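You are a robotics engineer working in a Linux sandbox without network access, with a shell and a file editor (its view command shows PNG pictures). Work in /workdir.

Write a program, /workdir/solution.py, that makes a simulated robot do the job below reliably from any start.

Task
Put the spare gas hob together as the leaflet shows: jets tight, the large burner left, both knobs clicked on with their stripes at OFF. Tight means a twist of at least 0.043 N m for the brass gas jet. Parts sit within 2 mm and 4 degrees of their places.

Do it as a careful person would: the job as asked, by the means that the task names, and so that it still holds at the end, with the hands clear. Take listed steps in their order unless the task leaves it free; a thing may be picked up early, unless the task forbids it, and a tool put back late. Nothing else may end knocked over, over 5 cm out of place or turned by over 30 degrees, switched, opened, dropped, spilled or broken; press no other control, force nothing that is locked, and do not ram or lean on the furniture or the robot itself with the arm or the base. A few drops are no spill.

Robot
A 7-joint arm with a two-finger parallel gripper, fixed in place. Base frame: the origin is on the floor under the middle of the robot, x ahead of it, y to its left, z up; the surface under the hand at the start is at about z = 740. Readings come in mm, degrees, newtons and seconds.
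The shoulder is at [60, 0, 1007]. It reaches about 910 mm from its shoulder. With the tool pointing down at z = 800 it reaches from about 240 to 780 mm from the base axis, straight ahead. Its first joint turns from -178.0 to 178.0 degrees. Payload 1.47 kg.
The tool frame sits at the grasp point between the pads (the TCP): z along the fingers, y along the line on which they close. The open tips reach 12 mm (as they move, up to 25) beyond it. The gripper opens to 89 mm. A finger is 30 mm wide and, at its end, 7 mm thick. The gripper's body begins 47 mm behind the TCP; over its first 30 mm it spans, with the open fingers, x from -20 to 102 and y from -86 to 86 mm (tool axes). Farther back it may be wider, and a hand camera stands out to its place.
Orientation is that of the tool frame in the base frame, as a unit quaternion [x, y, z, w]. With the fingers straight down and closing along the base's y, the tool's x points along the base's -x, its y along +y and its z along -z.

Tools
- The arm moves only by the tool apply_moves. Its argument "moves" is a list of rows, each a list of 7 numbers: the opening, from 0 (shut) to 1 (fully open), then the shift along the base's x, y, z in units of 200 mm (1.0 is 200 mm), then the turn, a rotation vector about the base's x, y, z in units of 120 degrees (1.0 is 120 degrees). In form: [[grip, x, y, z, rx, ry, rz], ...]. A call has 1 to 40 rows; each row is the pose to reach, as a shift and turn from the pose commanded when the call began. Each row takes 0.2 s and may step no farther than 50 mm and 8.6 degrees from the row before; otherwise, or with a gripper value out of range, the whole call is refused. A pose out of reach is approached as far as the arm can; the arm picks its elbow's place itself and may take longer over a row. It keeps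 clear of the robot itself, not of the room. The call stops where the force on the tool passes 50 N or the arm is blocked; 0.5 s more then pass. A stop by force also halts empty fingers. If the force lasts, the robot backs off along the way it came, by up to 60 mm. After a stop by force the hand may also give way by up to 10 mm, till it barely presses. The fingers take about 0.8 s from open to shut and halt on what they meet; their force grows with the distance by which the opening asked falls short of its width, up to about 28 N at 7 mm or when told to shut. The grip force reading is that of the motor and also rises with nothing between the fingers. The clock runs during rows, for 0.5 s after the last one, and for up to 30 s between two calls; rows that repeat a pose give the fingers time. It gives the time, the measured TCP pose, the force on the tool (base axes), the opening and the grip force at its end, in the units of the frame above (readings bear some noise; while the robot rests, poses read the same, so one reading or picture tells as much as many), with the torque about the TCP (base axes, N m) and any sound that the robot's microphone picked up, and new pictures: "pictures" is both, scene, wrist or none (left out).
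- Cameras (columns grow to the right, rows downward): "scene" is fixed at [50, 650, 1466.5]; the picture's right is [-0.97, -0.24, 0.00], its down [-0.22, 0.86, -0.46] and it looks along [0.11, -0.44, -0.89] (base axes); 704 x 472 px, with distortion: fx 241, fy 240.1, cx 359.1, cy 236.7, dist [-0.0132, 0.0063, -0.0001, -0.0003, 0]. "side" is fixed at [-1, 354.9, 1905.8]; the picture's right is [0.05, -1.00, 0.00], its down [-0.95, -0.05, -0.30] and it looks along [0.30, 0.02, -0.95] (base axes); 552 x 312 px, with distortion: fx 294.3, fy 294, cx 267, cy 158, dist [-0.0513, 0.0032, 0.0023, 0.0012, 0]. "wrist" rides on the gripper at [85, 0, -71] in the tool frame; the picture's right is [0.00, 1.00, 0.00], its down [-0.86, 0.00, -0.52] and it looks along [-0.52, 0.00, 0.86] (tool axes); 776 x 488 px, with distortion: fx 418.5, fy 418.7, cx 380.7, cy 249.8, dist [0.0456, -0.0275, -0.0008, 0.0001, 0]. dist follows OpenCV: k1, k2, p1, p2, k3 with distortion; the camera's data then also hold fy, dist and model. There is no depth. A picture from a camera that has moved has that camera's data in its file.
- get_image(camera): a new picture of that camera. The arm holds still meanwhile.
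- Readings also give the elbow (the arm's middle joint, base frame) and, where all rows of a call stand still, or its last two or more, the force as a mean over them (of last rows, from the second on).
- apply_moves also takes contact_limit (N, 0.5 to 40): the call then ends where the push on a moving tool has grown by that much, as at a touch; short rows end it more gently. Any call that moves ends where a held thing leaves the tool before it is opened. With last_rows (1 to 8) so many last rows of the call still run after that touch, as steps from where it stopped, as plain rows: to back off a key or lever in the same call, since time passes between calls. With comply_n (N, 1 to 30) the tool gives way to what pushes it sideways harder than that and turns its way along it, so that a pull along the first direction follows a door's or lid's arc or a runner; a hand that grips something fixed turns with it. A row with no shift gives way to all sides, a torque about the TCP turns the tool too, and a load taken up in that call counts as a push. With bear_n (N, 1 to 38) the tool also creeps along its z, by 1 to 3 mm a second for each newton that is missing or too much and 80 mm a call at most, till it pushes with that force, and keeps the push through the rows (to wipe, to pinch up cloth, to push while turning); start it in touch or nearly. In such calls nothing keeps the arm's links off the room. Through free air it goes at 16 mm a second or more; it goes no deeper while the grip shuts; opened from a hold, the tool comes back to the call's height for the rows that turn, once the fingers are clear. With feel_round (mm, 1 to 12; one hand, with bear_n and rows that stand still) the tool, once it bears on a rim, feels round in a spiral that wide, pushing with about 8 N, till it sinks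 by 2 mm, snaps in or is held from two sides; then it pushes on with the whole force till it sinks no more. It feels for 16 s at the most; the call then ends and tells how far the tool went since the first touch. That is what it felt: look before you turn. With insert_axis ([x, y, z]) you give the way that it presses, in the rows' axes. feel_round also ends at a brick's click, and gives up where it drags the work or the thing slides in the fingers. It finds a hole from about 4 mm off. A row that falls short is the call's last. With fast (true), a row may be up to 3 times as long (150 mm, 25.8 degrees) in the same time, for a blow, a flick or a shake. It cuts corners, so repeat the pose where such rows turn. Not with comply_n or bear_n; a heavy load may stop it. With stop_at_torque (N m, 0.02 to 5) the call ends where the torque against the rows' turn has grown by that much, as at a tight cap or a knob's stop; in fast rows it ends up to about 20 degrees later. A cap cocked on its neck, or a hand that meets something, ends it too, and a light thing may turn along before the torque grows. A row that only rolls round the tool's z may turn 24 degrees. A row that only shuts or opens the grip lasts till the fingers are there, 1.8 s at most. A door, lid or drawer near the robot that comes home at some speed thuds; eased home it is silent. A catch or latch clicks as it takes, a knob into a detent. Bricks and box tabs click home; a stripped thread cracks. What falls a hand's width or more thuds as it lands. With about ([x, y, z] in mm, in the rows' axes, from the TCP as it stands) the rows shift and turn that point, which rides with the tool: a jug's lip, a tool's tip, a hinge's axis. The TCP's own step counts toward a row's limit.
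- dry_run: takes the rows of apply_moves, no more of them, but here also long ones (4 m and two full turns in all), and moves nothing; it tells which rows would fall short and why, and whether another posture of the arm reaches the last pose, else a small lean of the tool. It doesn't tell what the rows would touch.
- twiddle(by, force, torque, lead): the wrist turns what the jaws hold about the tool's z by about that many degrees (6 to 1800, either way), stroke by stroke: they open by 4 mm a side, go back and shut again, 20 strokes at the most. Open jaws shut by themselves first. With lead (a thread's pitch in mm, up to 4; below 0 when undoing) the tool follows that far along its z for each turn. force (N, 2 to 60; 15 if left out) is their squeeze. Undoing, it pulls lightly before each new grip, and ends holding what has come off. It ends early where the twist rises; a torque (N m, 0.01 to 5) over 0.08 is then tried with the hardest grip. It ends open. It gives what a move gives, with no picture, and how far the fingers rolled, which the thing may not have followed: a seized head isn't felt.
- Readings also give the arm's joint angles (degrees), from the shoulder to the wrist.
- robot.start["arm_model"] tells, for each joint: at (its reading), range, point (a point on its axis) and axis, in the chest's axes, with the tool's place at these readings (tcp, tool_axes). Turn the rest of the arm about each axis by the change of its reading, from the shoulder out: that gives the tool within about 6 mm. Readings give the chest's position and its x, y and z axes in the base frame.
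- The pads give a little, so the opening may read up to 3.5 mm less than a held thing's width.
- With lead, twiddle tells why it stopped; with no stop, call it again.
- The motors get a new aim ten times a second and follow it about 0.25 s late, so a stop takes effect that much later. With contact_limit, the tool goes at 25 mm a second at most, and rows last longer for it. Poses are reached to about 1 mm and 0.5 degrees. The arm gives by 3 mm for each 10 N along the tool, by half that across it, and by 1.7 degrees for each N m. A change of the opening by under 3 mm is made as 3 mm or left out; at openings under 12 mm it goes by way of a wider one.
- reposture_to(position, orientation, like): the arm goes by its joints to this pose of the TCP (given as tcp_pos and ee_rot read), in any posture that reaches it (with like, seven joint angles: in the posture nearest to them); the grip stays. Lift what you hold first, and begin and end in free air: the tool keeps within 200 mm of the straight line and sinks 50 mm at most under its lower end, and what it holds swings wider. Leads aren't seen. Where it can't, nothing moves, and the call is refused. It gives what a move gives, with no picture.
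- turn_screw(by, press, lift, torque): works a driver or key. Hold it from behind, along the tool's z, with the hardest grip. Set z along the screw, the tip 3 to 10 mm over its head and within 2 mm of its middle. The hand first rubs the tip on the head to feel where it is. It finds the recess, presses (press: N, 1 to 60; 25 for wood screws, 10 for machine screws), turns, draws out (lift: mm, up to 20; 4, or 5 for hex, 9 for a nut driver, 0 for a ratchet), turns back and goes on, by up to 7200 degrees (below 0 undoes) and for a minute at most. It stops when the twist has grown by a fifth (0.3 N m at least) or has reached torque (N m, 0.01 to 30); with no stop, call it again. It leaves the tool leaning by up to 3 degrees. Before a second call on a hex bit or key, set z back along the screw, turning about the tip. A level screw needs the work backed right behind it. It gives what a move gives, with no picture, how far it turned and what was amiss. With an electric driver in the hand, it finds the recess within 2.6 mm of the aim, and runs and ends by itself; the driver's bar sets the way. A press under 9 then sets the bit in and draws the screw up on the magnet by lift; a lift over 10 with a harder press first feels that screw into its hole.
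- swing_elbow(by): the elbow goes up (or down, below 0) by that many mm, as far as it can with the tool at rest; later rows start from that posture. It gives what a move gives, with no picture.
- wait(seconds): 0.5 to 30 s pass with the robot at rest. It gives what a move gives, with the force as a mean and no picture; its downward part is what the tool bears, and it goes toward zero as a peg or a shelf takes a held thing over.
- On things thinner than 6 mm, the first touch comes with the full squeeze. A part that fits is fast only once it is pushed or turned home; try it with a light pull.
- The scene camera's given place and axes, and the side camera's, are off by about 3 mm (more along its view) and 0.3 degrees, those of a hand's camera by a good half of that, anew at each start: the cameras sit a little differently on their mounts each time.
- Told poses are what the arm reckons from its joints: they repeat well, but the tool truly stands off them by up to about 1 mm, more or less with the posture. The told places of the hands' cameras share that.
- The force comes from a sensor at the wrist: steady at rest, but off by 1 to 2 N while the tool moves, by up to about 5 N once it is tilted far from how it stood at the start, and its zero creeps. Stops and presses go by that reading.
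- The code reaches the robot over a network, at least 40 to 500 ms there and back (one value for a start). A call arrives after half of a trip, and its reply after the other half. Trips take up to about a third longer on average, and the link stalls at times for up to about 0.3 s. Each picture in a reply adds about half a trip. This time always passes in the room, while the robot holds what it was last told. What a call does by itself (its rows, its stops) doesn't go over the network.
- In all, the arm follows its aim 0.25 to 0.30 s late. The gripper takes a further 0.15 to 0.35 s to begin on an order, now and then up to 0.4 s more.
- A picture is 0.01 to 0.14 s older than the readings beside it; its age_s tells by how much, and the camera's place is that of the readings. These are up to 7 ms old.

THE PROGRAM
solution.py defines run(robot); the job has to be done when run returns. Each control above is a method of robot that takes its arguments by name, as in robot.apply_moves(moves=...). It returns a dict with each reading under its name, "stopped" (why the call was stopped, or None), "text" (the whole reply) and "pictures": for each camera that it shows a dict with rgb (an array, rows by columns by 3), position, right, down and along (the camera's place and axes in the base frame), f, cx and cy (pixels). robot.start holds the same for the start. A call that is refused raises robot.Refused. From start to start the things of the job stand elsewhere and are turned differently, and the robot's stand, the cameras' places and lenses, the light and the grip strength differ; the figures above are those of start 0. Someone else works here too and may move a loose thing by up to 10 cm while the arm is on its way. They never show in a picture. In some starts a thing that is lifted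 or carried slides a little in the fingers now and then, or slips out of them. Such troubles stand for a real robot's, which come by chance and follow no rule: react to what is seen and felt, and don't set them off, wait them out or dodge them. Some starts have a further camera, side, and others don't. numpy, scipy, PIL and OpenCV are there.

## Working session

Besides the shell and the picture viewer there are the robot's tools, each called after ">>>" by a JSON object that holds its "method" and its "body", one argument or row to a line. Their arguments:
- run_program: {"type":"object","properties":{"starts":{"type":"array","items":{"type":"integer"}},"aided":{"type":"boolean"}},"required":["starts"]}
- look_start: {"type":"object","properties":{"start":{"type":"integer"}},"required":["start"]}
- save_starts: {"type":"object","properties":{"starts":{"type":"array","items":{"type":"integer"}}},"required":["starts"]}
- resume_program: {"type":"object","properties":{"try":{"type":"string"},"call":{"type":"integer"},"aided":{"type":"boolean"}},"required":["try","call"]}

Start 0 reads:
time: 0.0
tcp_pos: [450.3, -8.9, 1093.2]
ee_rot: [-0.001, 1.0, -0.001, 0.0]
force: [0.0, 0.0, 0.0]
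moment: [0.0, 0.0, 0.0]
width: 88.8
grasp_force: 0.0
joint angles: [79.1, -40.9, -54.8, 111.3, -32.6, 94.5, -150.8]
elbow: [70.1, -174.0, 1248.0]
chest position: [-0.0, 0.2, 1007.0]
chest axes: [[1.0, 0.0002, 0.0], [-0.0002, 1.0, 0.0], [0.0, 0.0, 1.0]]
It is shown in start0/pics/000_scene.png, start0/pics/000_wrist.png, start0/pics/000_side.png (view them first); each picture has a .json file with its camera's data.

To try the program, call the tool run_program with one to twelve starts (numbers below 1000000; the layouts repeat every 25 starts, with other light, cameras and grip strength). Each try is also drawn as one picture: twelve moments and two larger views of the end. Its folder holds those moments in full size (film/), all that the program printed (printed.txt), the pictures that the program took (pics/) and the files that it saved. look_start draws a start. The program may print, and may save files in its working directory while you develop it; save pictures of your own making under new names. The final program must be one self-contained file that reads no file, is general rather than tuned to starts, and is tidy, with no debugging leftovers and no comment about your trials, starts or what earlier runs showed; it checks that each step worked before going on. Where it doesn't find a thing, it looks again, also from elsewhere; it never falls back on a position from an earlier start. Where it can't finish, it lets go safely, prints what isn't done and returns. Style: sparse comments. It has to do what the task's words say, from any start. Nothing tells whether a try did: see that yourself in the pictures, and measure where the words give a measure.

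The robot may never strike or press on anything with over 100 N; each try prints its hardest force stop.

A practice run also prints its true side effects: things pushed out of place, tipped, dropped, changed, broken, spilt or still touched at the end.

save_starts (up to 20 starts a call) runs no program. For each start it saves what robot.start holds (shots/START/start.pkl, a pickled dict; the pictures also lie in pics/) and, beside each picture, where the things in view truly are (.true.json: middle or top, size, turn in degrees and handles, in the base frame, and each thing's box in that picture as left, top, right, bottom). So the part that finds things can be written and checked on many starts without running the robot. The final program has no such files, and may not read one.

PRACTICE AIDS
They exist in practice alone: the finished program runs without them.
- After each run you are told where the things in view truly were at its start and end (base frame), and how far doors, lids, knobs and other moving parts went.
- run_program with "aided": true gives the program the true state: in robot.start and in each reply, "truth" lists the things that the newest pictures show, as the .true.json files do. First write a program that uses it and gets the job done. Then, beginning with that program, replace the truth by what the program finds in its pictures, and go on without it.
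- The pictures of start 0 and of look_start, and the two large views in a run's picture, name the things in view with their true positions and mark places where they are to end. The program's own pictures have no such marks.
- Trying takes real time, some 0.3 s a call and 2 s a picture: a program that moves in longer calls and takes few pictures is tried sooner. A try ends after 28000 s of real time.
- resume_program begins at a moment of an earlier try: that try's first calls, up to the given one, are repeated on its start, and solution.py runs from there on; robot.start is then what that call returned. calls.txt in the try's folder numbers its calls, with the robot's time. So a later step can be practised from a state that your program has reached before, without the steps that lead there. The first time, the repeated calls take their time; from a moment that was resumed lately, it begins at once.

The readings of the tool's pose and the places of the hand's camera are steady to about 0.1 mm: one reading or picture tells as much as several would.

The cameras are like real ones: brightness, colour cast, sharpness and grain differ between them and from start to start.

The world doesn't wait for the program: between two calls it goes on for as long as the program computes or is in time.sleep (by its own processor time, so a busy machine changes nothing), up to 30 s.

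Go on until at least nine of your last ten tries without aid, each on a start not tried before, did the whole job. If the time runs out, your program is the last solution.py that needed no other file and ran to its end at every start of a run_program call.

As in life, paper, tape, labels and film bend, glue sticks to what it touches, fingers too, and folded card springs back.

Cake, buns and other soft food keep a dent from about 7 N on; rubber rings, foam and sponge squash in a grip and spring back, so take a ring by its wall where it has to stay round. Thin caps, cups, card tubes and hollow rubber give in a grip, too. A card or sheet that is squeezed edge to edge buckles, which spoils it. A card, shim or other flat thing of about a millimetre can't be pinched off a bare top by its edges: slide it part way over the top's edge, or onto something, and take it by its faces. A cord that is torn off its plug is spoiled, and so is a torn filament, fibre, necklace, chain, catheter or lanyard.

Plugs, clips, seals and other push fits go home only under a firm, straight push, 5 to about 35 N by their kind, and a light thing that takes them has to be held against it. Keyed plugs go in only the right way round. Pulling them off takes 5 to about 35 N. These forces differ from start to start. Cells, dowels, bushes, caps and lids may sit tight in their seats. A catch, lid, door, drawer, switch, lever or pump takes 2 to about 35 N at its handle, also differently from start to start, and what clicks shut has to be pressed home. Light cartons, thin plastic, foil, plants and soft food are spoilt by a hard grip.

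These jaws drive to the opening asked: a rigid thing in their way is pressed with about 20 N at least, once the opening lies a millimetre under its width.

```bash
cd /workdir; ls -laR . | head -50; for f in start0/pics/*.json; do echo $f; cat $f; echo; done; nproc; free -g
```

```text
.:
total 16
drwxr-xr-x  4 agent agent 4096 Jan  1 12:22 .
drwxr-xr-x 22 root  root  4096 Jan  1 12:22 ..
drwxr-xr-x  2 agent agent 4096 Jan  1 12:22 pics
drwxr-xr-x  3 agent agent 4096 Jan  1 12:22 start0

./pics:
total 8
drwxr-xr-x 2 agent agent 4096 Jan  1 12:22 .
drwxr-xr-x 4 agent agent 4096 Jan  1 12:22 ..

./start0:
total 12
drwxr-xr-x 3 agent agent 4096 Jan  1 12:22 .
drwxr-xr-x 4 agent agent 4096 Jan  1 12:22 ..
drwxr-xr-x 2 agent agent 4096 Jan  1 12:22 pics

./start0/pics:
total 1316
drwxr-xr-x 2 agent agent   4096 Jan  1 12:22 .
drwxr-xr-x 3 agent agent   4096 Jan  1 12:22 ..
-rw-r--r-- 1 agent agent    274 Jan  1  1970 000_scene.json
-rw-r--r-- 1 agent agent 544552 Jan  1  1970 000_scene.png
-rw-r--r-- 1 agent agent    272 Jan  1  1970 000_side.json
-rw-r--r-- 1 agent agent 266798 Jan  1  1970 000_side.png
-rw-r--r-- 1 agent agent    272 Jan  1  1970 000_wrist.json
-rw-r--r-- 1 agent agent 511497 Jan  1  1970 000_wrist.png
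start0/pics/000_scene.json
{"position": [50.0, 650.0, 1466.5], "right": [-0.9698, -0.2439, 0.0], "down": [-0.2168, 0.8623, -0.4576], "along": [0.1116, -0.4438, -0.8891], "f": 241.0, "cx": 359.1, "cy": 236.7, "fy": 240.1, "dist": [-0.0132, 0.0063, -0.0001, -0.0003, 0], "model": "radial", "age_s": 0.1}
start0/pics/000_side.json
{"position": [-1.0, 354.9, 1905.8], "right": [0.0533, -0.9986, 0.0], "down": [-0.9512, -0.0507, -0.3043], "along": [0.3039, 0.0162, -0.9526], "f": 294.3, "cx": 267.0, "cy": 158.0, "fy": 294.0, "dist": [-0.0513, 0.0032, 0.0023, 0.0012, 0], "model": "radial", "age_s": 0.09}
start0/pics/000_wrist.json
{"position": [365.6, -8.5, 1164.3], "right": [-0.0011, 1.0, -0.0004], "down": [0.8555, 0.0011, 0.5179], "along": [0.5179, 0.0001, -0.8555], "f": 418.5, "cx": 380.7, "cy": 249.8, "fy": 418.7, "dist": [0.0456, -0.0275, -0.0008, 0.0001, 0], "model": "radial", "age_s": 0.097}
2
               total        used        free      shared  buff/cache   available
Mem:               3           0           3           0           0           3
Swap:              0           0           0
```

View /workdir/start0/pics/000_scene.png

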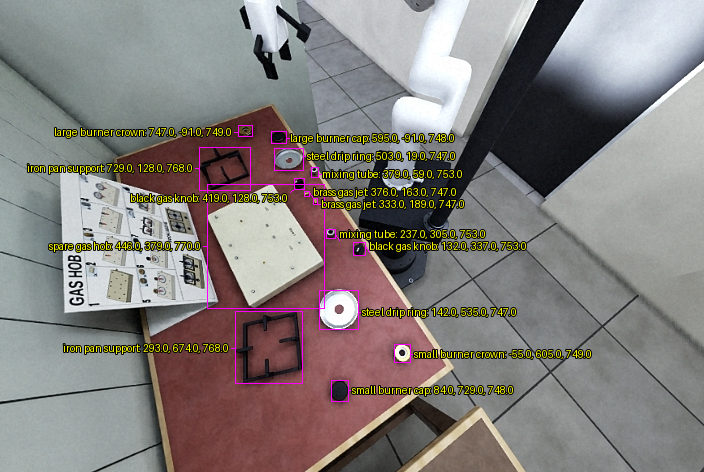

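View /workdir/start0/pics/000_wrist.png

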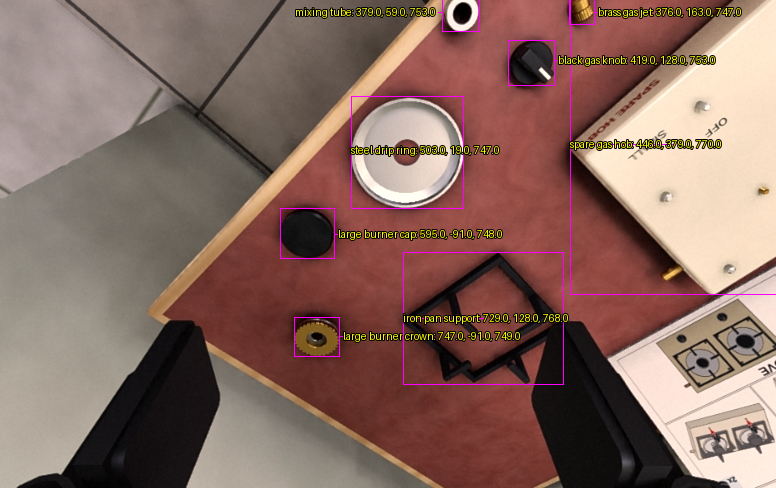

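View /workdir/start0/pics/000_side.png

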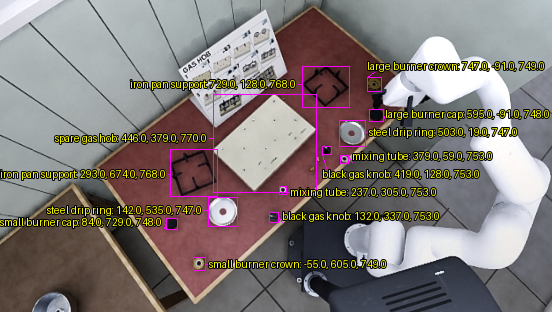

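>>> {"method": "save_starts", "body": {
  "starts": [0,1,2,3,4,5,6,7,8,9,10,11,12]
}}

```text
shots/0: start.pkl, pics/000_scene.true.json, pics/000_wrist.true.json, pics/000_side.true.json
shots/1: start.pkl, pics/000_scene.true.json, pics/000_wrist.true.json, pics/000_side.true.json
shots/2: start.pkl, pics/000_scene.true.json, pics/000_wrist.true.json, pics/000_side.true.json
shots/3: start.pkl, pics/000_scene.true.json, pics/000_wrist.true.json, pics/000_side.true.json
shots/4: start.pkl, pics/000_scene.true.json, pics/000_wrist.true.json, pics/000_side.true.json
shots/5: start.pkl, pics/000_scene.true.json, pics/000_wrist.true.json, pics/000_side.true.json
shots/6: start.pkl, pics/000_scene.true.json, pics/000_wrist.true.json, pics/000_side.true.json
shots/7: start.pkl, pics/000_scene.true.json, pics/000_wrist.true.json, pics/000_side.true.json
shots/8: start.pkl, pics/000_scene.true.json, pics/000_wrist.true.json, pics/000_side.true.json
shots/9: start.pkl, pics/000_scene.true.json, pics/000_wrist.true.json, pics/000_side.true.json
shots/10: start.pkl, pics/000_scene.true.json, pics/000_wrist.true.json, pics/000_side.true.json
shots/11: start.pkl, pics/000_scene.true.json, pics/000_wrist.true.json, pics/000_side.true.json
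shots/12: start.pkl, pics/000_scene.true.json, pics/000_wrist.true.json, pics/000_side.true.json
```

```bash
cd /workdir; ls -R shots/0; cat shots/0/pics/000_scene.true.json; echo; python3 -c "
import pickle
s=pickle.load(open('shots/0/start.pkl','rb'))
for k,v in s.items():
    if k=='pictures':
        for c,p in v.items(): print(c,{a:(b if a!='rgb' else b.shape) for a,b in p.items()})
    else: print(k,v)
"; python3 -V; pip list 2>/dev/null
```

```text
shots/0:
pics
start.pkl

shots/0/pics:
000_scene.json
000_scene.png
000_scene.true.json
000_side.json
000_side.png
000_side.true.json
000_wrist.json
000_wrist.png
000_wrist.true.json
{"time_s": 0.0, "things": [{"name": "spare gas hob", "centre": [446.0, 379.0, 770.0], "size": [382.0, 240.0, 61.0], "yaw": -41.0, "tilt": 0, "foot_top_z": [740.0, 801.0], "box": [207, 184, 324, 308]}, {"name": "mixing tube", "centre": [379.0, 59.0, 753.0], "size": [26.0, 26.0, 26.0], "yaw": 15.0, "tilt": 0, "foot_top_z": [740.0, 766.0], "box": [311, 167, 318, 177]}, {"name": "steel drip ring", "centre": [503.0, 19.0, 747.0], "size": [112.0, 112.0, 15.0], "yaw": -51.0, "tilt": 0, "foot_top_z": [740.0, 755.0], "box": [274, 148, 303, 170]}, {"name": "large burner crown", "centre": [747.0, -91.0, 749.0], "size": [58.0, 58.0, 18.0], "yaw": -121.0, "tilt": 0, "foot_top_z": [740.0, 758.0], "box": [238, 125, 252, 136]}, {"name": "large burner cap", "centre": [595.0, -91.0, 748.0], "size": [60.0, 60.0, 15.0], "yaw": 120.0, "tilt": 0, "foot_top_z": [740.0, 755.0], "box": [271, 131, 286, 143]}, {"name": "iron pan support", "centre": [729.0, 128.0, 768.0], "size": [150.0, 150.0, 56.0], "yaw": 43.0, "tilt": 0, "foot_top_z": [740.0, 796.0], "box": [199, 147, 250, 190]}, {"name": "mixing tube", "centre": [237.0, 305.0, 753.0], "size": [26.0, 26.0, 26.0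], "yaw": 19.0, "tilt": 0, "foot_top_z": [740.0, 766.0], "box": [326, 229, 335, 238]}, {"name": "steel drip ring", "centre": [142.0, 535.0, 747.0], "size": [112.0, 112.0, 15.0], "yaw": 25.0, "tilt": 0, "foot_top_z": [740.0, 755.0], "box": [319, 290, 358, 329]}, {"name": "small burner crown", "centre": [-55.0, 605.0, 749.0], "size": [42.0, 42.0, 18.0], "yaw": -161.0, "tilt": 0, "foot_top_z": [740.0, 758.0], "box": [394, 344, 410, 362]}, {"name": "small burner cap", "centre": [84.0, 729.0, 748.0], "size": [44.0, 44.0, 15.0], "yaw": 126.0, "tilt": 0, "foot_top_z": [740.0, 755.0], "box": [331, 380, 348, 401]}, {"name": "iron pan support", "centre": [293.0, 674.0, 768.0], "size": [150.0, 150.0, 56.0], "yaw": 26.0, "tilt": 0, "foot_top_z": [740.0, 796.0], "box": [235, 311, 302, 383]}, {"name": "brass gas jet", "centre": [376.0, 163.0, 747.0], "size": [14.0, 14.0, 18.0], "yaw": -146.0, "tilt": 90, "foot_top_z": [740.0, 754.0], "box": [304, 191, 309, 196]}, {"name": "black gas knob", "centre": [419.0, 128.0, 753.0], "size": [36.0, 36.0, 27.0], "yaw": -39.0, "tilt": 0, "foot_top_z": [740.0, 767.0], "box": [294, 178, 304, 189]}, {"name": "brass gas jet", "centre": [333.0, 189.0, 747.0], "size": [14.0, 14.0, 18.0], "yaw": 119.0, "tilt": 90, "foot_top_z": [740.0, 754.0], "box": [313, 198, 317, 204]}, {"name": "black gas knob", "centre": [132.0, 337.0, 753.0], "size": [36.0, 36.0, 27.0], "yaw": -11.0, "tilt": 0, "foot_top_z": [740.0, 767.0], "box": [353, 242, 365, 255]}]}
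stopped None
text time: 0.0
tcp_pos: [450.3, -8.9, 1093.2]
ee_rot: [-0.001, 1.0, -0.001, 0.0]
force: [0.0, 0.0, 0.0]
moment: [0.0, 0.0, 0.0]
width: 88.8
grasp_force: 0.0
joint angles: [79.1, -40.9, -54.8, 111.3, -32.6, 94.5, -150.8]
elbow: [70.1, -174.0, 1248.0]
chest position: [-0.0, 0.2, 1007.0]
chest axes: [[1.0, 0.0002, 0.0], [-0.0002, 1.0, 0.0], [0.0, 0.0, 1.0]]
time 0.0
tcp_pos [450.3, -8.9, 1093.2]
ee_rot [-0.001, 1.0, -0.001, 0.0]
force [0.0, 0.0, 0.0]
moment [0.0, 0.0, 0.0]
width 88.8
grasp_force 0.0
joint angles [79.1, -40.9, -54.8, 111.3, -32.6, 94.5, -150.8]
elbow [70.1, -174.0, 1248.0]
chest position [-0.0, 0.2, 1007.0]
chest axes [[1.0, 0.0002, 0.0], [-0.0002, 1.0, 0.0], [0.0, 0.0, 1.0]]
scene {'position': array([  50. ,  650. , 1466.5]), 'right': array([-0.9698, -0.2439,  0.    ]), 'down': array([-0.2168,  0.8623, -0.4576]), 'along': array([ 0.1116, -0.4438, -0.8891]), 'f': 241.0, 'cx': 359.1, 'cy': 236.7, 'fy': 240.1, 'dist': array([-0.0132,  0.0063, -0.0001, -0.0003,  0.    ]), 'model': 'radial', 'age_s': 0.1, 'rgb': (472, 704, 3)}
wrist {'position': array([ 365.6,   -8.5, 1164.3]), 'right': array([-1.1e-03,  1.0e+00, -4.0e-04]), 'down': array([0.8555, 0.0011, 0.5179]), 'along': array([ 5.179e-01,  1.000e-04, -8.555e-01]), 'f': 418.5, 'cx': 380.7, 'cy': 249.8, 'fy': 418.7, 'dist': array([ 0.0456, -0.0275, -0.0008,  0.0001,  0.    ]), 'model': 'radial', 'age_s': 0.097, 'rgb': (488, 776, 3)}
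side {'position': array([-1.0000e+00,  3.5490e+02,  1.9058e+03]), 'right': array([ 0.0533, -0.9986,  0.    ]), 'down': array([-0.9512, -0.0507, -0.3043]), 'along': array([ 0.3039,  0.0162, -0.9526]), 'f': 294.3, 'cx': 267.0, 'cy': 158.0, 'fy': 294.0, 'dist': array([-0.0513,  0.0032,  0.0023,  0.0012,  0.    ]), 'model': 'radial', 'age_s': 0.09, 'rgb': (312, 552, 3)}
arm_model {'at': [79.14, -40.94, -54.85, 111.27, -32.56, 94.48, -150.77], 'range': [[-175.0, 175.0], [-116.0, 118.0], [-175.0, 175.0], [-3.0, 181.0], [-175.0, 175.0], [-95.0, 178.0], [-175.0, 175.0]], 'point': [[60.0, 0.0, 0.0], [60.0, 0.0, 0.0], [23.8, -188.6, 221.3], [70.3, -174.2, 241.1], [384.0, -45.9, 332.9], [384.0, -45.9, 332.9], [450.3, -8.8, 235.9]], 'axis': [[0.0, 0.0, 1.0], [-0.9821, 0.1884, 0.0], [-0.1234, -0.6436, 0.7554], [-0.4491, 0.715, 0.5358], [0.8694, 0.4879, 0.0776], [-0.4894, 0.8721, -0.001], [0.0001, -0.001, -1.0]], 'slides': [False, False, False, False, False, False, False], 'tcp': [450.3, -9.0, 86.1], 'tool_axes': [[-1.0, -0.0012, -0.0001], [-0.0012, 1.0, -0.001], [0.0001, -0.001, -1.0]]}
Python 3.13.15
```

```bash
cd /workdir; python3 -c "
import cv2,numpy,scipy,PIL;print(cv2.__version__,numpy.__version__,scipy.__version__,PIL.__version__)
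try:
    import matplotlib; print('mpl')
except Exception as e: print(e)
import importlib
for m in ['torch','sklearn','skimage','numba','mujoco']:
    print(m, importlib.util.find_spec(m) is not None)
"; which gcc g++ cc
python3 -c "
import cv2,numpy as np
ims=[cv2.resize(cv2.imread(f'shots/{i}/pics/000_scene.png'),(600,400)) for i in range(12)]
cv2.imwrite('m.png',np.vstack([np.hstack(ims[i*3:i*3+3]) for i in range(4)]))
for i in range(13): print(i,[ (c,cv2.imread(f'shots/{i}/pics/000_{c}.png').shape) for c in ['scene','wrist','side'] if cv2.imread(f'shots/{i}/pics/000_{c}.png') is not None])
" 2>/dev/null
```

```text
4.12.0 2.3.5 1.16.1 12.3.0
No module named 'matplotlib'
torch False
sklearn False
skimage False
numba False
mujoco True
0 [('scene', (472, 704, 3)), ('wrist', (488, 776, 3)), ('side', (312, 552, 3))]
1 [('scene', (472, 704, 3)), ('wrist', (488, 776, 3)), ('side', (312, 552, 3))]
2 [('scene', (472, 704, 3)), ('wrist', (488, 776, 3)), ('side', (312, 552, 3))]
3 [('scene', (472, 704, 3)), ('wrist', (488, 776, 3)), ('side', (312, 552, 3))]
4 [('scene', (472, 704, 3)), ('wrist', (488, 776, 3)), ('side', (312, 552, 3))]
5 [('scene', (472, 704, 3)), ('wrist', (488, 776, 3)), ('side', (312, 552, 3))]
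6 [('scene', (472, 704, 3)), ('wrist', (488, 776, 3)), ('side', (312, 552, 3))]
7 [('scene', (472, 704, 3)), ('wrist', (488, 776, 3)), ('side', (312, 552, 3))]
8 [('scene', (472, 704, 3)), ('wrist', (488, 776, 3)), ('side', (312, 552, 3))]
9 [('scene', (472, 704, 3)), ('wrist', (488, 776, 3)), ('side', (312, 552, 3))]
10 [('scene', (472, 704, 3)), ('wrist', (488, 776, 3)), ('side', (312, 552, 3))]
11 [('scene', (472, 704, 3)), ('wrist', (488, 776, 3)), ('side', (312, 552, 3))]
12 [('scene', (472, 704, 3)), ('wrist', (488, 776, 3)), ('side', (312, 552, 3))]which: no gcc in (/usr/local/sbin:/usr/local/bin:/usr/sbin:/usr/bin:/sbin:/bin)
which: no g++ in (/usr/local/sbin:/usr/local/bin:/usr/sbin:/usr/bin:/sbin:/bin)
which: no cc in (/usr/local/sbin:/usr/local/bin:/usr/sbin:/usr/bin:/sbin:/bin)
```

View /workdir/m.png

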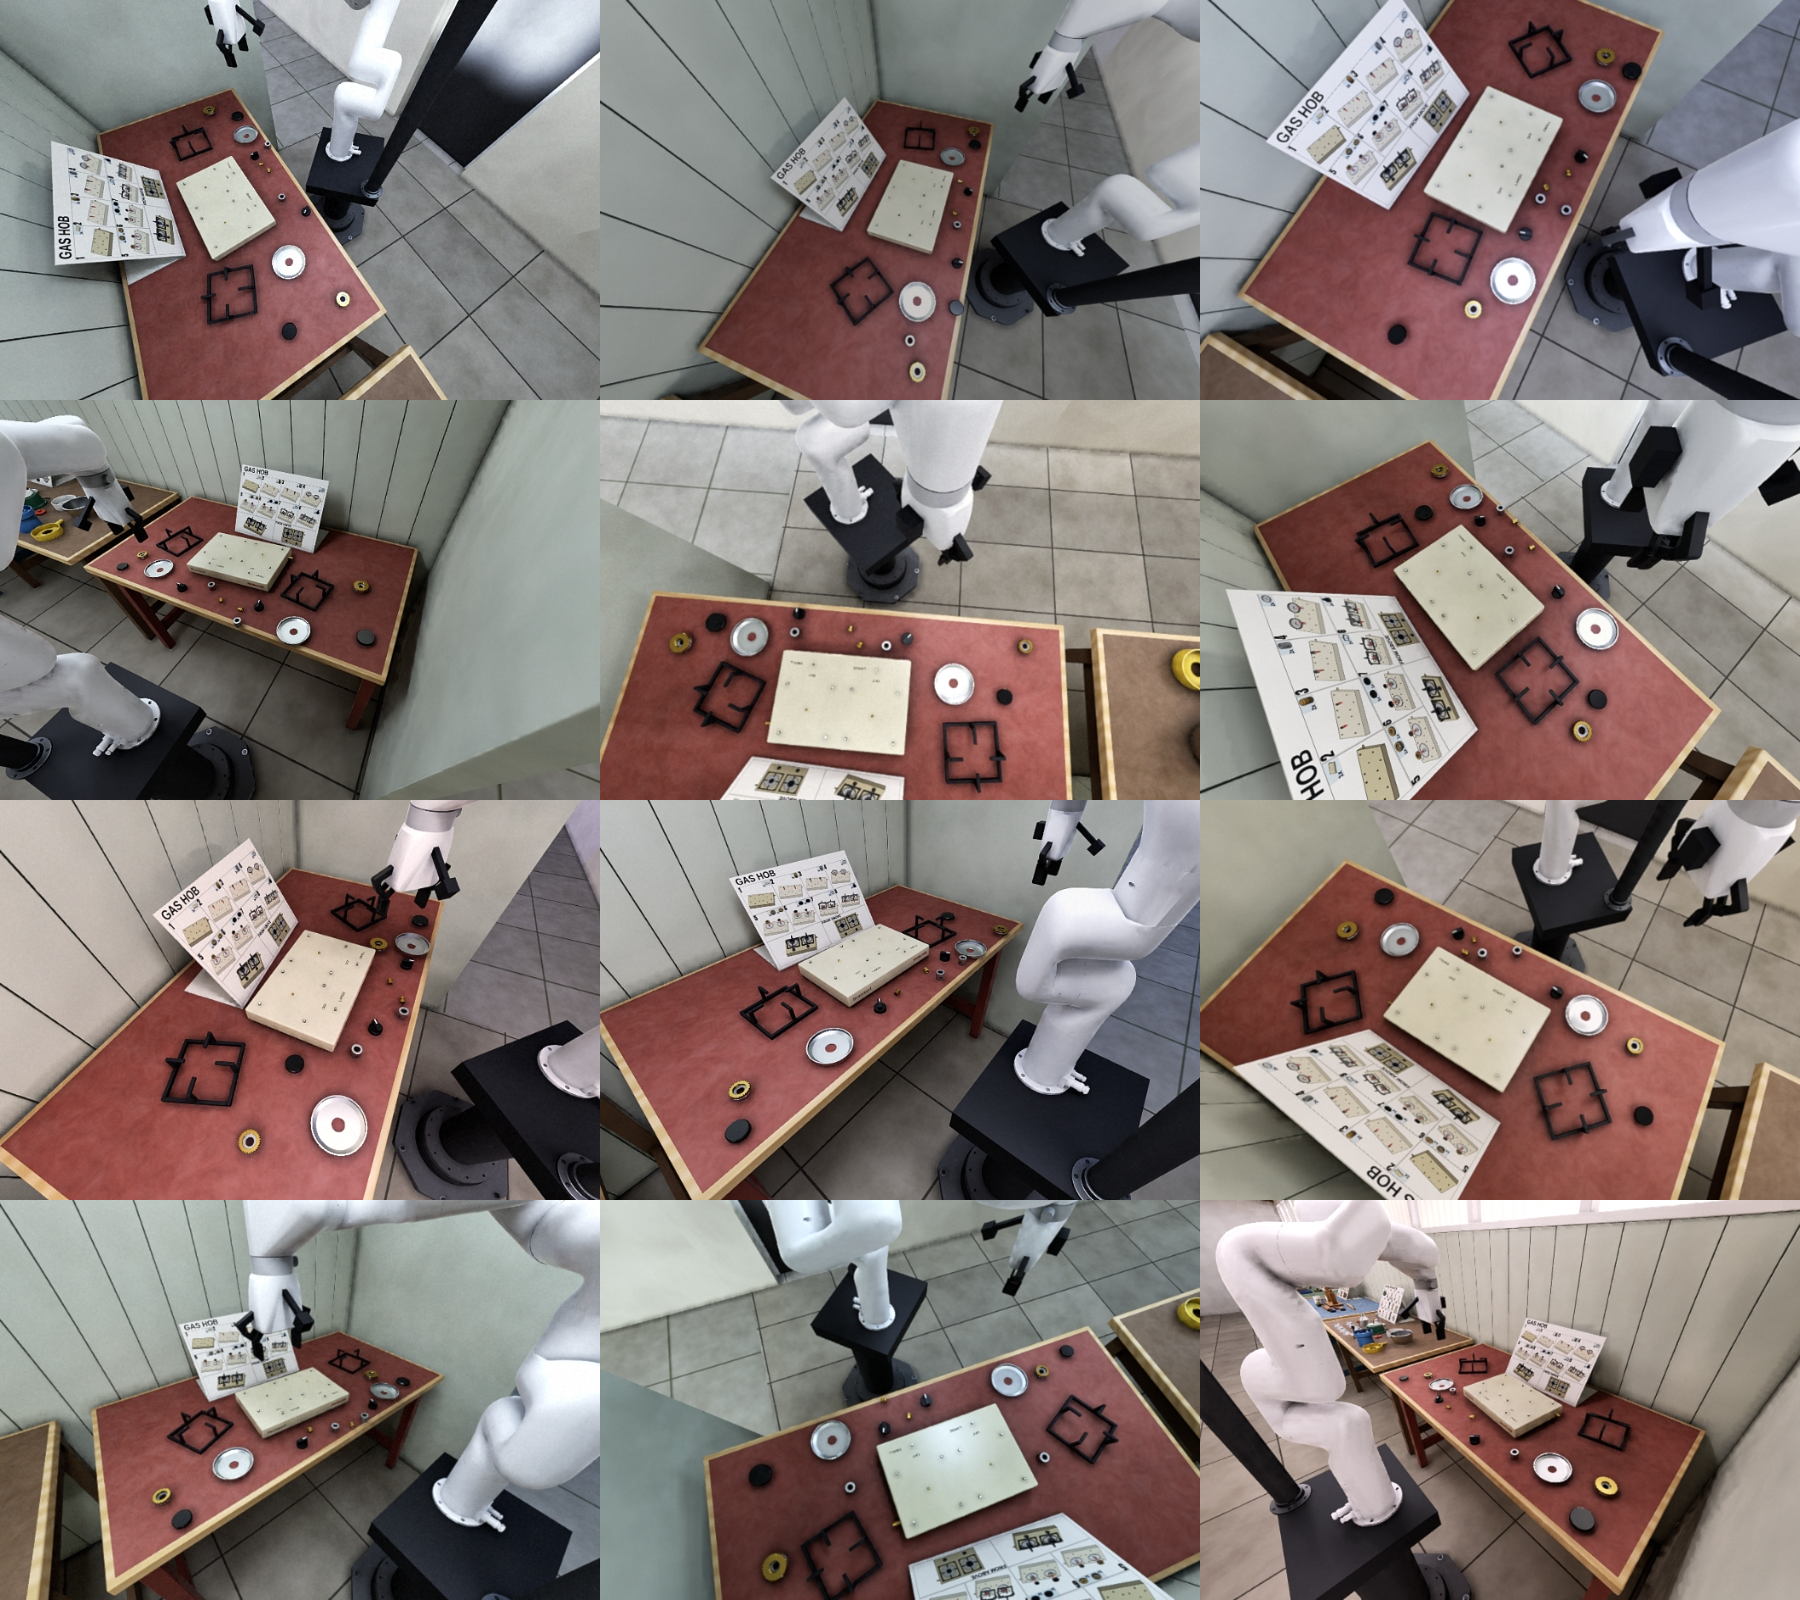

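>>> {"method": "save_starts", "body": {
  "starts": [13,14,15]
}}

```text
shots/13: start.pkl, pics/000_scene.true.json, pics/000_wrist.true.json, pics/000_side.true.json
shots/14: start.pkl, pics/000_scene.true.json, pics/000_wrist.true.json, pics/000_side.true.json
shots/15: start.pkl, pics/000_scene.true.json, pics/000_wrist.true.json, pics/000_side.true.json
```

```bash
cd /workdir; cat > lay.py <<'E'
import json,glob,pickle,numpy as np,sys
for i in range(16):
    s=pickle.load(open(f'shots/{i}/start.pkl','rb'))
    th={}
    for f in glob.glob(f'shots/{i}/pics/*.true.json'):
        for t in json.load(open(f))['things']:
            th[(t['name'],tuple(t['centre']))]=t
    hob=[t for t in th.values() if t['name']=='spare gas hob'][0]
    print('START',i,'tcp',s['tcp_pos'],s['ee_rot'],'q',s['joint angles'],'chest',s['chest position'],list(s['pictures']), 'f',[s['pictures'][c]['f'] for c in s['pictures']])
    print('  hob',hob['centre'],hob['size'],hob['yaw'],hob['foot_top_z'],'n',len(th))
    a=np.radians(hob['yaw']);R=np.array([[np.cos(a),np.sin(a)],[-np.sin(a),np.cos(a)]])
    if i<6:
      for k,t in sorted(th.items()):
        if t is hob: continue
        p=R@(np.array(t['centre'][:2])-hob['centre'][:2])
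        print('     ',t['name'],t['centre'],'rel',p.round(),'r',round(np.hypot(*t['centre'][:2])),t['size'],t['yaw'],t['tilt'])
    else: print('     maxr',max(round(np.hypot(*t['centre'][:2])) for t in th.values()),'minr',min(round(np.hypot(*t['centre'][:2])) for t in th.values()),[(t['tilt']) for t in th.values()])
E
python3 lay.py
```

```text
START 0 tcp [450.3, -8.9, 1093.2] [-0.001, 1.0, -0.001, 0.0] q [79.1, -40.9, -54.8, 111.3, -32.6, 94.5, -150.8] chest [-0.0, 0.2, 1007.0] ['scene', 'wrist', 'side'] f [241.0, 418.5, 294.3]
  hob [446.0, 379.0, 770.0] [382.0, 240.0, 61.0] -41.0 [740.0, 801.0] n 15
      black gas knob [132.0, 337.0, 753.0] rel [-209. -238.] r 362 [36.0, 36.0, 27.0] -11.0 0
      black gas knob [419.0, 128.0, 753.0] rel [ 144. -207.] r 438 [36.0, 36.0, 27.0] -39.0 0
      brass gas jet [333.0, 189.0, 747.0] rel [  39. -218.] r 383 [14.0, 14.0, 18.0] 119.0 90
      brass gas jet [376.0, 163.0, 747.0] rel [  89. -209.] r 410 [14.0, 14.0, 18.0] -146.0 90
      iron pan support [293.0, 674.0, 768.0] rel [-309.  122.] r 735 [150.0, 150.0, 56.0] 26.0 0
      iron pan support [729.0, 128.0, 768.0] rel [378.  -4.] r 740 [150.0, 150.0, 56.0] 43.0 0
      large burner cap [595.0, -91.0, 748.0] rel [ 421. -257.] r 602 [60.0, 60.0, 15.0] 120.0 0
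      large burner crown [747.0, -91.0, 749.0] rel [ 536. -157.] r 753 [58.0, 58.0, 18.0] -121.0 0
      mixing tube [237.0, 305.0, 753.0] rel [-109. -193.] r 386 [26.0, 26.0, 26.0] 19.0 0
      mixing tube [379.0, 59.0, 753.0] rel [ 159. -285.] r 384 [26.0, 26.0, 26.0] 15.0 0
      small burner cap [84.0, 729.0, 748.0] rel [-503.   27.] r 734 [44.0, 44.0, 15.0] 126.0 0
      small burner crown [-55.0, 605.0, 749.0] rel [-526. -158.] r 607 [42.0, 42.0, 18.0] -161.0 0
      steel drip ring [142.0, 535.0, 747.0] rel [-332.  -82.] r 554 [112.0, 112.0, 15.0] 25.0 0
      steel drip ring [503.0, 19.0, 747.0] rel [ 279. -234.] r 503 [112.0, 112.0, 15.0] -51.0 0
START 1 tcp [407.9, 36.0, 1087.5] [0.002, 1.0, -0.001, 0.0] q [80.0, -46.6, -47.4, 118.6, -32.5, 96.0, -140.4] chest [0.0, 0.0, 1007.1] ['scene', 'wrist', 'side'] f [241.0, 418.5, 244.9]
  hob [424.0, 423.0, 770.0] [382.0, 240.0, 61.0] -45.0 [740.0, 801.0] n 15
      black gas knob [139.0, 406.0, 753.0] rel [-190. -214.] r 429 [36.0, 36.0, 27.0] 143.0 0
      black gas knob [370.0, 196.0, 753.0] rel [ 122. -199.] r 419 [36.0, 36.0, 27.0] 120.0 0
      brass gas jet [308.0, 304.0, 747.0] rel [   2. -166.] r 433 [14.0, 14.0, 18.0] 24.0 90
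      brass gas jet [432.0, 195.0, 747.0] rel [ 167. -156.] r 474 [14.0, 14.0, 18.0] -134.0 90
      iron pan support [207.0, 728.0, 768.0] rel [-369.   62.] r 757 [150.0, 150.0, 56.0] 13.0 0
      iron pan support [752.0, 221.0, 768.0] rel [375.  89.] r 784 [150.0, 150.0, 56.0] -32.0 0
      large burner cap [589.0, -1.0, 748.0] rel [ 416. -183.] r 589 [60.0, 60.0, 15.0] -32.0 0
      large burner crown [670.0, -52.0, 749.0] rel [ 510. -162.] r 672 [58.0, 58.0, 18.0] -146.0 0
      mixing tube [13.0, 651.0, 753.0] rel [-452. -129.] r 651 [26.0, 26.0, 26.0] -105.0 0
      mixing tube [257.0, 330.0, 753.0] rel [ -52. -184.] r 418 [26.0, 26.0, 26.0] -179.0 0
      small burner cap [25.0, 486.0, 748.0] rel [-327. -238.] r 487 [44.0, 44.0, 15.0] -44.0 0
      small burner crown [-58.0, 665.0, 749.0] rel [-512. -170.] r 668 [42.0, 42.0, 18.0] -144.0 0
      steel drip ring [95.0, 584.0, 747.0] rel [-346. -119.] r 592 [112.0, 112.0, 15.0] -45.0 0
      steel drip ring [566.0, 147.0, 747.0] rel [296. -95.] r 585 [112.0, 112.0, 15.0] -39.0 0
START 2 tcp [215.3, 285.1, 1055.1] [0.0, 1.0, -0.001, 0.002] q [62.2, -30.2, -0.5, 130.5, -0.5, 79.7, -118.1] chest [-0.1, -0.1, 1006.9] ['scene', 'wrist', 'side'] f [322.7, 418.5, 375.6]
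  hob [526.0, 422.0, 770.0] [382.0, 240.0, 61.0] -45.0 [740.0, 801.0] n 15
      black gas knob [291.0, 419.0, 753.0] rel [-164. -168.] r 510 [36.0, 36.0, 27.0] -25.0 0
      black gas knob [453.0, 197.0, 753.0] rel [ 107. -211.] r 494 [36.0, 36.0, 27.0] 117.0 0
      brass gas jet [397.0, 323.0, 747.0] rel [ -21. -161.] r 512 [14.0, 14.0, 18.0] 11.0 90
      brass gas jet [417.0, 248.0, 747.0] rel [  46. -200.] r 485 [14.0, 14.0, 18.0] -10.0 90
      iron pan support [321.0, 630.0, 768.0] rel [-292.    2.] r 707 [150.0, 150.0, 56.0] -39.0 0
      iron pan support [834.0, 186.0, 768.0] rel [385.  51.] r 854 [150.0, 150.0, 56.0] -80.0 0
      large burner cap [674.0, -62.0, 748.0] rel [ 447. -238.] r 677 [60.0, 60.0, 15.0] -133.0 0
      large burner crown [746.0, -1.0, 749.0] rel [ 455. -144.] r 746 [58.0, 58.0, 18.0] 103.0 0
      mixing tube [317.0, 298.0, 753.0] rel [ -60. -235.] r 435 [26.0, 26.0, 26.0] 3.0 0
      mixing tube [367.0, 352.0, 753.0] rel [ -63. -162.] r 509 [26.0, 26.0, 26.0] 38.0 0
      small burner cap [152.0, 795.0, 748.0] rel [-528.   -1.] r 809 [44.0, 44.0, 15.0] -29.0 0
      small burner crown [153.0, 602.0, 749.0] rel [-391. -136.] r 621 [42.0, 42.0, 18.0] -82.0 0
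      steel drip ring [188.0, 488.0, 747.0] rel [-286. -192.] r 523 [112.0, 112.0, 15.0] 50.0 0
      steel drip ring [622.0, 79.0, 747.0] rel [ 310. -175.] r 627 [112.0, 112.0, 15.0] 6.0 0
START 3 tcp [436.1, 230.2, 1039.4] [0.002, 1.0, 0.001, -0.002] q [38.1, -7.3, -6.3, 113.0, -0.6, 74.4, -147.8] chest [-0.0, -0.1, 1006.9] ['scene', 'wrist', 'side'] f [305.9, 418.5, 384.2]
  hob [723.0, 84.0, 770.0] [382.0, 240.0, 61.0] -86.0 [740.0, 801.0] n 15
      black gas knob [504.0, 227.0, 753.0] rel [-158. -208.] r 553 [36.0, 36.0, 27.0] -4.0 0
      black gas knob [538.0, -95.0, 753.0] rel [ 166. -197.] r 546 [36.0, 36.0, 27.0] -77.0 0
      brass gas jet [501.0, -41.0, 747.0] rel [ 109. -230.] r 503 [14.0, 14.0, 18.0] 94.0 90
      brass gas jet [508.0, 49.0, 747.0] rel [  20. -217.] r 510 [14.0, 14.0, 18.0] -141.0 90
      iron pan support [685.0, -225.0, 768.0] rel [306. -59.] r 721 [150.0, 150.0, 56.0] -98.0 0
      iron pan support [736.0, 446.0, 768.0] rel [-360.   38.] r 861 [150.0, 150.0, 56.0] 80.0 0
      large burner cap [560.0, -486.0, 748.0] rel [ 557. -202.] r 741 [60.0, 60.0, 15.0] -79.0 0
      large burner crown [781.0, -407.0, 749.0] rel [494.  24.] r 881 [58.0, 58.0, 18.0] -142.0 0
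      mixing tube [443.0, -69.0, 753.0] rel [ 133. -290.] r 448 [26.0, 26.0, 26.0] -12.0 0
      mixing tube [552.0, 120.0, 753.0] rel [ -48. -168.] r 565 [26.0, 26.0, 26.0] 37.0 0
      small burner cap [503.0, 547.0, 748.0] rel [-477. -187.] r 743 [44.0, 44.0, 15.0] 23.0 0
      small burner crown [591.0, 524.0, 749.0] rel [-448. -101.] r 790 [42.0, 42.0, 18.0] 53.0 0
      steel drip ring [491.0, -257.0, 747.0] rel [ 324. -255.] r 554 [112.0, 112.0, 15.0] 131.0 0
      steel drip ring [552.0, 391.0, 747.0] rel [-318. -149.] r 676 [112.0, 112.0, 15.0] -80.0 0
START 4 tcp [64.6, 368.3, 1075.2] [-0.001, 1.0, 0.0, 0.0] q [89.0, -21.4, 0.2, 120.4, 0.1, 81.0, -90.8] chest [0.0, -0.0, 1007.1] ['scene', 'wrist', 'side'] f [279.8, 418.5, 387.8]
  hob [449.0, 476.0, 770.0] [382.0, 240.0, 61.0] -45.0 [740.0, 801.0] n 15
      black gas knob [197.0, 469.0, 753.0] rel [-173. -183.] r 509 [36.0, 36.0, 27.0] 95.0 0
      black gas knob [402.0, 197.0, 753.0] rel [ 164. -231.] r 448 [36.0, 36.0, 27.0] 137.0 0
      brass gas jet [308.0, 335.0, 747.0] rel [  -0. -199.] r 455 [14.0, 14.0, 18.0] -144.0 90
      brass gas jet [316.0, 392.0, 747.0] rel [ -35. -153.] r 504 [14.0, 14.0, 18.0] -161.0 90
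      iron pan support [260.0, 820.0, 768.0] rel [-377.  110.] r 860 [150.0, 150.0, 56.0] -39.0 0
      iron pan support [693.0, 269.0, 768.0] rel [319.  26.] r 743 [150.0, 150.0, 56.0] 117.0 0
      large burner cap [612.0, 56.0, 748.0] rel [ 412. -182.] r 615 [60.0, 60.0, 15.0] -39.0 0
      large burner crown [723.0, 45.0, 749.0] rel [ 499. -111.] r 724 [58.0, 58.0, 18.0] -127.0 0
      mixing tube [256.0, 447.0, 753.0] rel [-116. -157.] r 515 [26.0, 26.0, 26.0] 45.0 0
      mixing tube [439.0, 242.0, 753.0] rel [ 158. -173.] r 501 [26.0, 26.0, 26.0] -6.0 0
      small burner cap [91.0, 774.0, 748.0] rel [-464.  -42.] r 779 [44.0, 44.0, 15.0] -173.0 0
      small burner crown [-56.0, 711.0, 749.0] rel [-523. -191.] r 713 [42.0, 42.0, 18.0] -87.0 0
      steel drip ring [177.0, 655.0, 747.0] rel [-319.  -66.] r 678 [112.0, 112.0, 15.0] -31.0 0
      steel drip ring [555.0, 162.0, 747.0] rel [ 297. -147.] r 578 [112.0, 112.0, 15.0] -40.0 0
START 5 tcp [236.0, 443.8, 1071.1] [-0.001, 1.0, 0.001, 0.0] q [66.8, -0.4, 1.5, 100.3, 0.0, 80.0, -111.8] chest [-0.1, -0.1, 1007.1] ['scene', 'wrist', 'side'] f [248.6, 418.5, 370.4]
  hob [536.0, 422.0, 770.0] [382.0, 240.0, 61.0] -43.0 [740.0, 801.0] n 15
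      black gas knob [272.0, 403.0, 753.0] rel [-180. -194.] r 486 [36.0, 36.0, 27.0] -144.0 0
      black gas knob [530.0, 168.0, 753.0] rel [ 169. -190.] r 556 [36.0, 36.0, 27.0] 104.0 0
      brass gas jet [355.0, 258.0, 747.0] rel [ -21. -243.] r 439 [14.0, 14.0, 18.0] -143.0 90
      brass gas jet [415.0, 160.0, 747.0] rel [  90. -274.] r 445 [14.0, 14.0, 18.0] -156.0 90
      iron pan support [324.0, 642.0, 768.0] rel [-305.   16.] r 719 [150.0, 150.0, 56.0] -45.0 0
      iron pan support [816.0, 266.0, 768.0] rel [311.  77.] r 858 [150.0, 150.0, 56.0] -51.0 0
      large burner cap [722.0, 152.0, 748.0] rel [320. -71.] r 738 [60.0, 60.0, 15.0] 124.0 0
      large burner crown [707.0, -45.0, 749.0] rel [ 444. -225.] r 708 [58.0, 58.0, 18.0] 173.0 0
      mixing tube [423.0, 285.0, 753.0] rel [  11. -177.] r 510 [26.0, 26.0, 26.0] -63.0 0
      mixing tube [467.0, 123.0, 753.0] rel [ 153. -266.] r 483 [26.0, 26.0, 26.0] 74.0 0
      small burner cap [177.0, 678.0, 748.0] rel [-437.  -58.] r 701 [44.0, 44.0, 15.0] 45.0 0
      small burner crown [217.0, 748.0, 749.0] rel [-456.   21.] r 779 [42.0, 42.0, 18.0] -169.0 0
      steel drip ring [169.0, 502.0, 747.0] rel [-323. -192.] r 530 [112.0, 112.0, 15.0] 129.0 0
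      steel drip ring [591.0, 72.0, 747.0] rel [ 279. -218.] r 595 [112.0, 112.0, 15.0] 124.0 0
START 6 tcp [450.2, 287.8, 1003.0] [0.002, 1.0, 0.001, -0.001] q [33.3, 1.7, 3.1, 109.0, 0.0, 69.3, -143.4] chest [0.0, 0.0, 1007.1] ['scene', 'wrist', 'side'] f [299.4, 418.5, 414.2]
  hob [507.0, 449.0, 770.0] [382.0, 240.0, 61.0] -45.0 [740.0, 801.0] n 16
     maxr 943 minr 429 [0, 0, 0, 0, 0, 0, 0, 0, 0, 0, 0, 90, 0, 90, 0, 0]
START 7 tcp [278.3, -361.4, 1040.4] [0.001, 1.0, 0.0, 0.0] q [-58.3, -11.0, -0.5, 116.6, -0.1, 74.4, 121.3] chest [-0.2, 0.2, 1007.0] ['scene', 'wrist', 'side'] f [341.3, 418.5, 352.9]
  hob [665.0, -50.0, 770.0] [382.0, 240.0, 61.0] -92.0 [740.0, 801.0] n 15
     maxr 833 minr 462 [0, 0, 0, 0, 0, 0, 0, 0, 0, 0, 0, 90, 0, 90, 0]
START 8 tcp [41.4, 427.0, 1100.1] [0.0, 1.0, 0.0, 0.0] q [92.1, -9.6, 0.4, 105.5, 0.0, 84.2, -87.5] chest [0.1, -0.1, 1007.0] ['scene', 'wrist', 'side'] f [326.4, 418.5, 391.4]
  hob [449.0, 419.0, 770.0] [382.0, 240.0, 61.0] -47.0 [740.0, 801.0] n 15
     maxr 847 minr 378 [0, 0, 0, 0, 0, 0, 0, 0, 0, 0, 0, 90, 0, 90, 0]
START 9 tcp [472.5, 249.0, 1081.6] [0.0, 1.0, 0.0, 0.0] q [28.0, 0.7, 3.1, 97.4, -0.1, 82.0, -148.9] chest [-0.0, -0.2, 1007.0] ['scene', 'wrist', 'side'] f [276.5, 418.5, 285.8]
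  hob [649.0, 87.0, 770.0] [382.0, 240.0, 61.0] -95.0 [740.0, 801.0] n 15
     maxr 829 minr 415 [0, 0, 0, 0, 0, 0, 0, 0, 0, 0, 0, 90, 0, 90, 0]
START 10 tcp [433.5, 53.8, 1013.4] [0.0, 1.0, 0.0, 0.0] q [84.0, -44.7, -56.9, 126.1, -36.4, 83.8, -138.9] chest [-0.1, -0.1, 1007.1] ['scene', 'wrist', 'side'] f [295.9, 418.5, 295.1]
  hob [479.0, -387.0, 770.0] [382.0, 240.0, 61.0] -135.0 [740.0, 801.0] n 15
     maxr 801 minr 358 [0, 0, 0, 0, 0, 0, 0, 0, 0, 0, 0, 90, 0, 90, 0]
START 11 tcp [447.7, 291.6, 1045.5] [0.0, 1.0, 0.0, 0.0] q [34.5, 1.0, 2.5, 102.9, 0.0, 76.1, -143.0] chest [-0.1, -0.1, 1006.8] ['scene', 'wrist', 'side'] f [281.2, 418.5, 348.8]
  hob [631.0, 76.0, 770.0] [382.0, 240.0, 61.0] -96.0 [740.0, 801.0] n 15
     maxr 892 minr 390 [0, 0, 0, 0, 0, 0, 0, 0, 0, 0, 0, 90, 0, 90, 0]
START 12 tcp [198.4, 310.1, 1010.9] [0.0, 1.0, -0.001, 0.0] q [64.4, -26.8, 1.3, 135.2, 0.6, 71.8, -114.6] chest [0.0, 0.0, 1007.0] ['scene', 'wrist', 'side'] f [372.2, 418.5, 347.7]
  hob [442.0, 477.0, 770.0] [382.0, 240.0, 61.0] -43.0 [740.0, 801.0] n 15
     maxr 835 minr 446 [0, 0, 0, 0, 0, 0, 0, 0, 0, 0, 0, 90, 0, 90, 0]
START 13 tcp [478.9, -172.4, 1019.9] [0.0, 1.0, 0.0, 0.0] q [-25.0, -4.8, 2.6, 113.6, 0.2, 71.2, 157.4] chest [0.1, 0.0, 1007.1] ['scene', 'wrist', 'side'] f [346.5, 418.5, 414.2]
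  hob [652.0, 7.0, 770.0] [382.0, 240.0, 61.0] -90.0 [740.0, 801.0] n 15
     maxr 904 minr 443 [0, 0, 0, 0, 0, 0, 0, 0, 0, 0, 0, 90, 0, 90, 0]
START 14 tcp [79.1, 491.6, 1083.4] [0.0, 1.0, 0.0, 0.0] q [87.2, 2.7, 0.5, 94.6, 0.0, 82.7, -92.2] chest [0.1, -0.1, 1007.0] ['scene', 'wrist', 'side'] f [267.6, 418.5, 288.3]
  hob [492.0, 434.0, 770.0] [382.0, 240.0, 61.0] -47.0 [740.0, 801.0] n 15
     maxr 801 minr 407 [0, 0, 0, 0, 0, 0, 0, 0, 0, 0, 0, 90, 0, 90, 0]
START 15 tcp [436.9, -148.7, 1070.4] [0.001, 1.0, 0.0, 0.0] q [-36.0, -14.8, 12.6, 114.9, 3.2, 79.5, 155.6] chest [0.0, 0.1, 1006.9] ['scene', 'wrist', 'side'] f [293.8, 418.5, 395.6]
  hob [674.0, 111.0, 770.0] [382.0, 240.0, 61.0] -94.0 [740.0, 801.0] n 15
     maxr 913 minr 421 [0, 0, 0, 0, 0, 0, 0, 0, 0, 0, 0, 90, 0, 90, 0]
```

```bash
cd /workdir; cat > base.py <<'E'
import numpy as np, cv2, pickle
from scipy.spatial.transform import Rotation as Rot, Slerp
def Rz(a): return Rot.from_euler('z',a,degrees=True).as_matrix()
def Ry(a): return Rot.from_euler('y',a,degrees=True).as_matrix()
def Rx(a): return Rot.from_euler('x',a,degrees=True).as_matrix()
DOWN=np.diag([-1.,1,-1])
class Arm:
    def __init__(s,robot):
        s.r=robot; s.last=robot.start; s.p=np.array(s.last['tcp_pos']); s.R=Rot.from_quat(s.last['ee_rot']).as_matrix(); s.g=1.
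    def sync(s):
        s.p=np.array(s.last['tcp_pos']); s.R=Rot.from_quat(s.last['ee_rot']).as_matrix()
    def rows(s,p,R,g,step=45,hold=0):
        d=np.array(p)-s.p; rv=Rot.from_matrix(R@s.R.T).as_rotvec(degrees=True)
        n=int(max(1,np.ceil(np.linalg.norm(d)/step),np.ceil(np.linalg.norm(rv)/8)))
        rows=[[g,*(d*k/n/200),*(rv*k/n/120)] for k in range(1,n+1)]
        return [[float(x) for x in r] for r in rows+[rows[-1]]*hold]
    def go(s,p=None,R=None,g=None,step=45,hold=0,say=True,**kw):
        p=s.p if p is None else np.array(p,float); R=s.R if R is None else R; g=s.g if g is None else g
        s.last=s.r.apply_moves(moves=s.rows(p,R,g,step,hold),**kw); s.g=g
        s.p,s.R=p,R
        if say: s.say()
        if s.last['stopped']: s.sync()
        return s.last
    def say(s):
        l=s.last
        e=np.array(l['tcp_pos'])-s.p
        print('t',l['time'],'p',l['tcp_pos'],'e',e.round(1),'re',Rot.from_matrix(Rot.from_quat(l['ee_rot']).as_matrix()@s.R.T).as_rotvec(degrees=True).round(1),'F',l['force'],'M',l['moment'],'w',l['width'],l['grasp_force'],'q',l['joint angles'],l['stopped'] or '',l.get('sound',''))
def cam_pose(target,az,elev,dist):
    "tool pose with the camera looking at target from azimuth az (looking direction), elev below horizontal"
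    R=Rz(az)@Ry(-(58.8-elev))@DOWN
    al=R@np.array([-.518,0,.8555])
    return np.array(target)-al*dist-R@np.array([85,0,-71.]),R
E
cat > e1.py <<'E'
def run(robot):
    a=Arm(robot)
    T=robot.start['truth']
    hob=[t for t in T if t['name']=='spare gas hob'][0]
    print(hob)
    H=Rz(hob['yaw']); c=np.array([*hob['centre'][:2],740.])
    W=lambda *v: c+H@np.array(v,float)
    az=hob['yaw']+90
    for tgt,el,d in [((0,250,170),35,400),((-100,270,230),35,260),((100,270,230),35,260),((-100,220,120),35,260),((100,220,120),35,260),((0,0,50),90,330),((-90,0,50),60,230),((90,0,50),60,230)]:
        p,R=cam_pose(W(*tgt),az,el,d)
        a.go(p,R,hold=1,pictures='wrist')
        print(a.last['text'])
    print(a.last.keys())
    print(robot.get_image(camera='wrist').keys())
    print(robot.dry_run(moves=[[1,3,0,0,0,0,0]]))
E
cat base.py e1.py > solution.py
```

```text
(no output)
```

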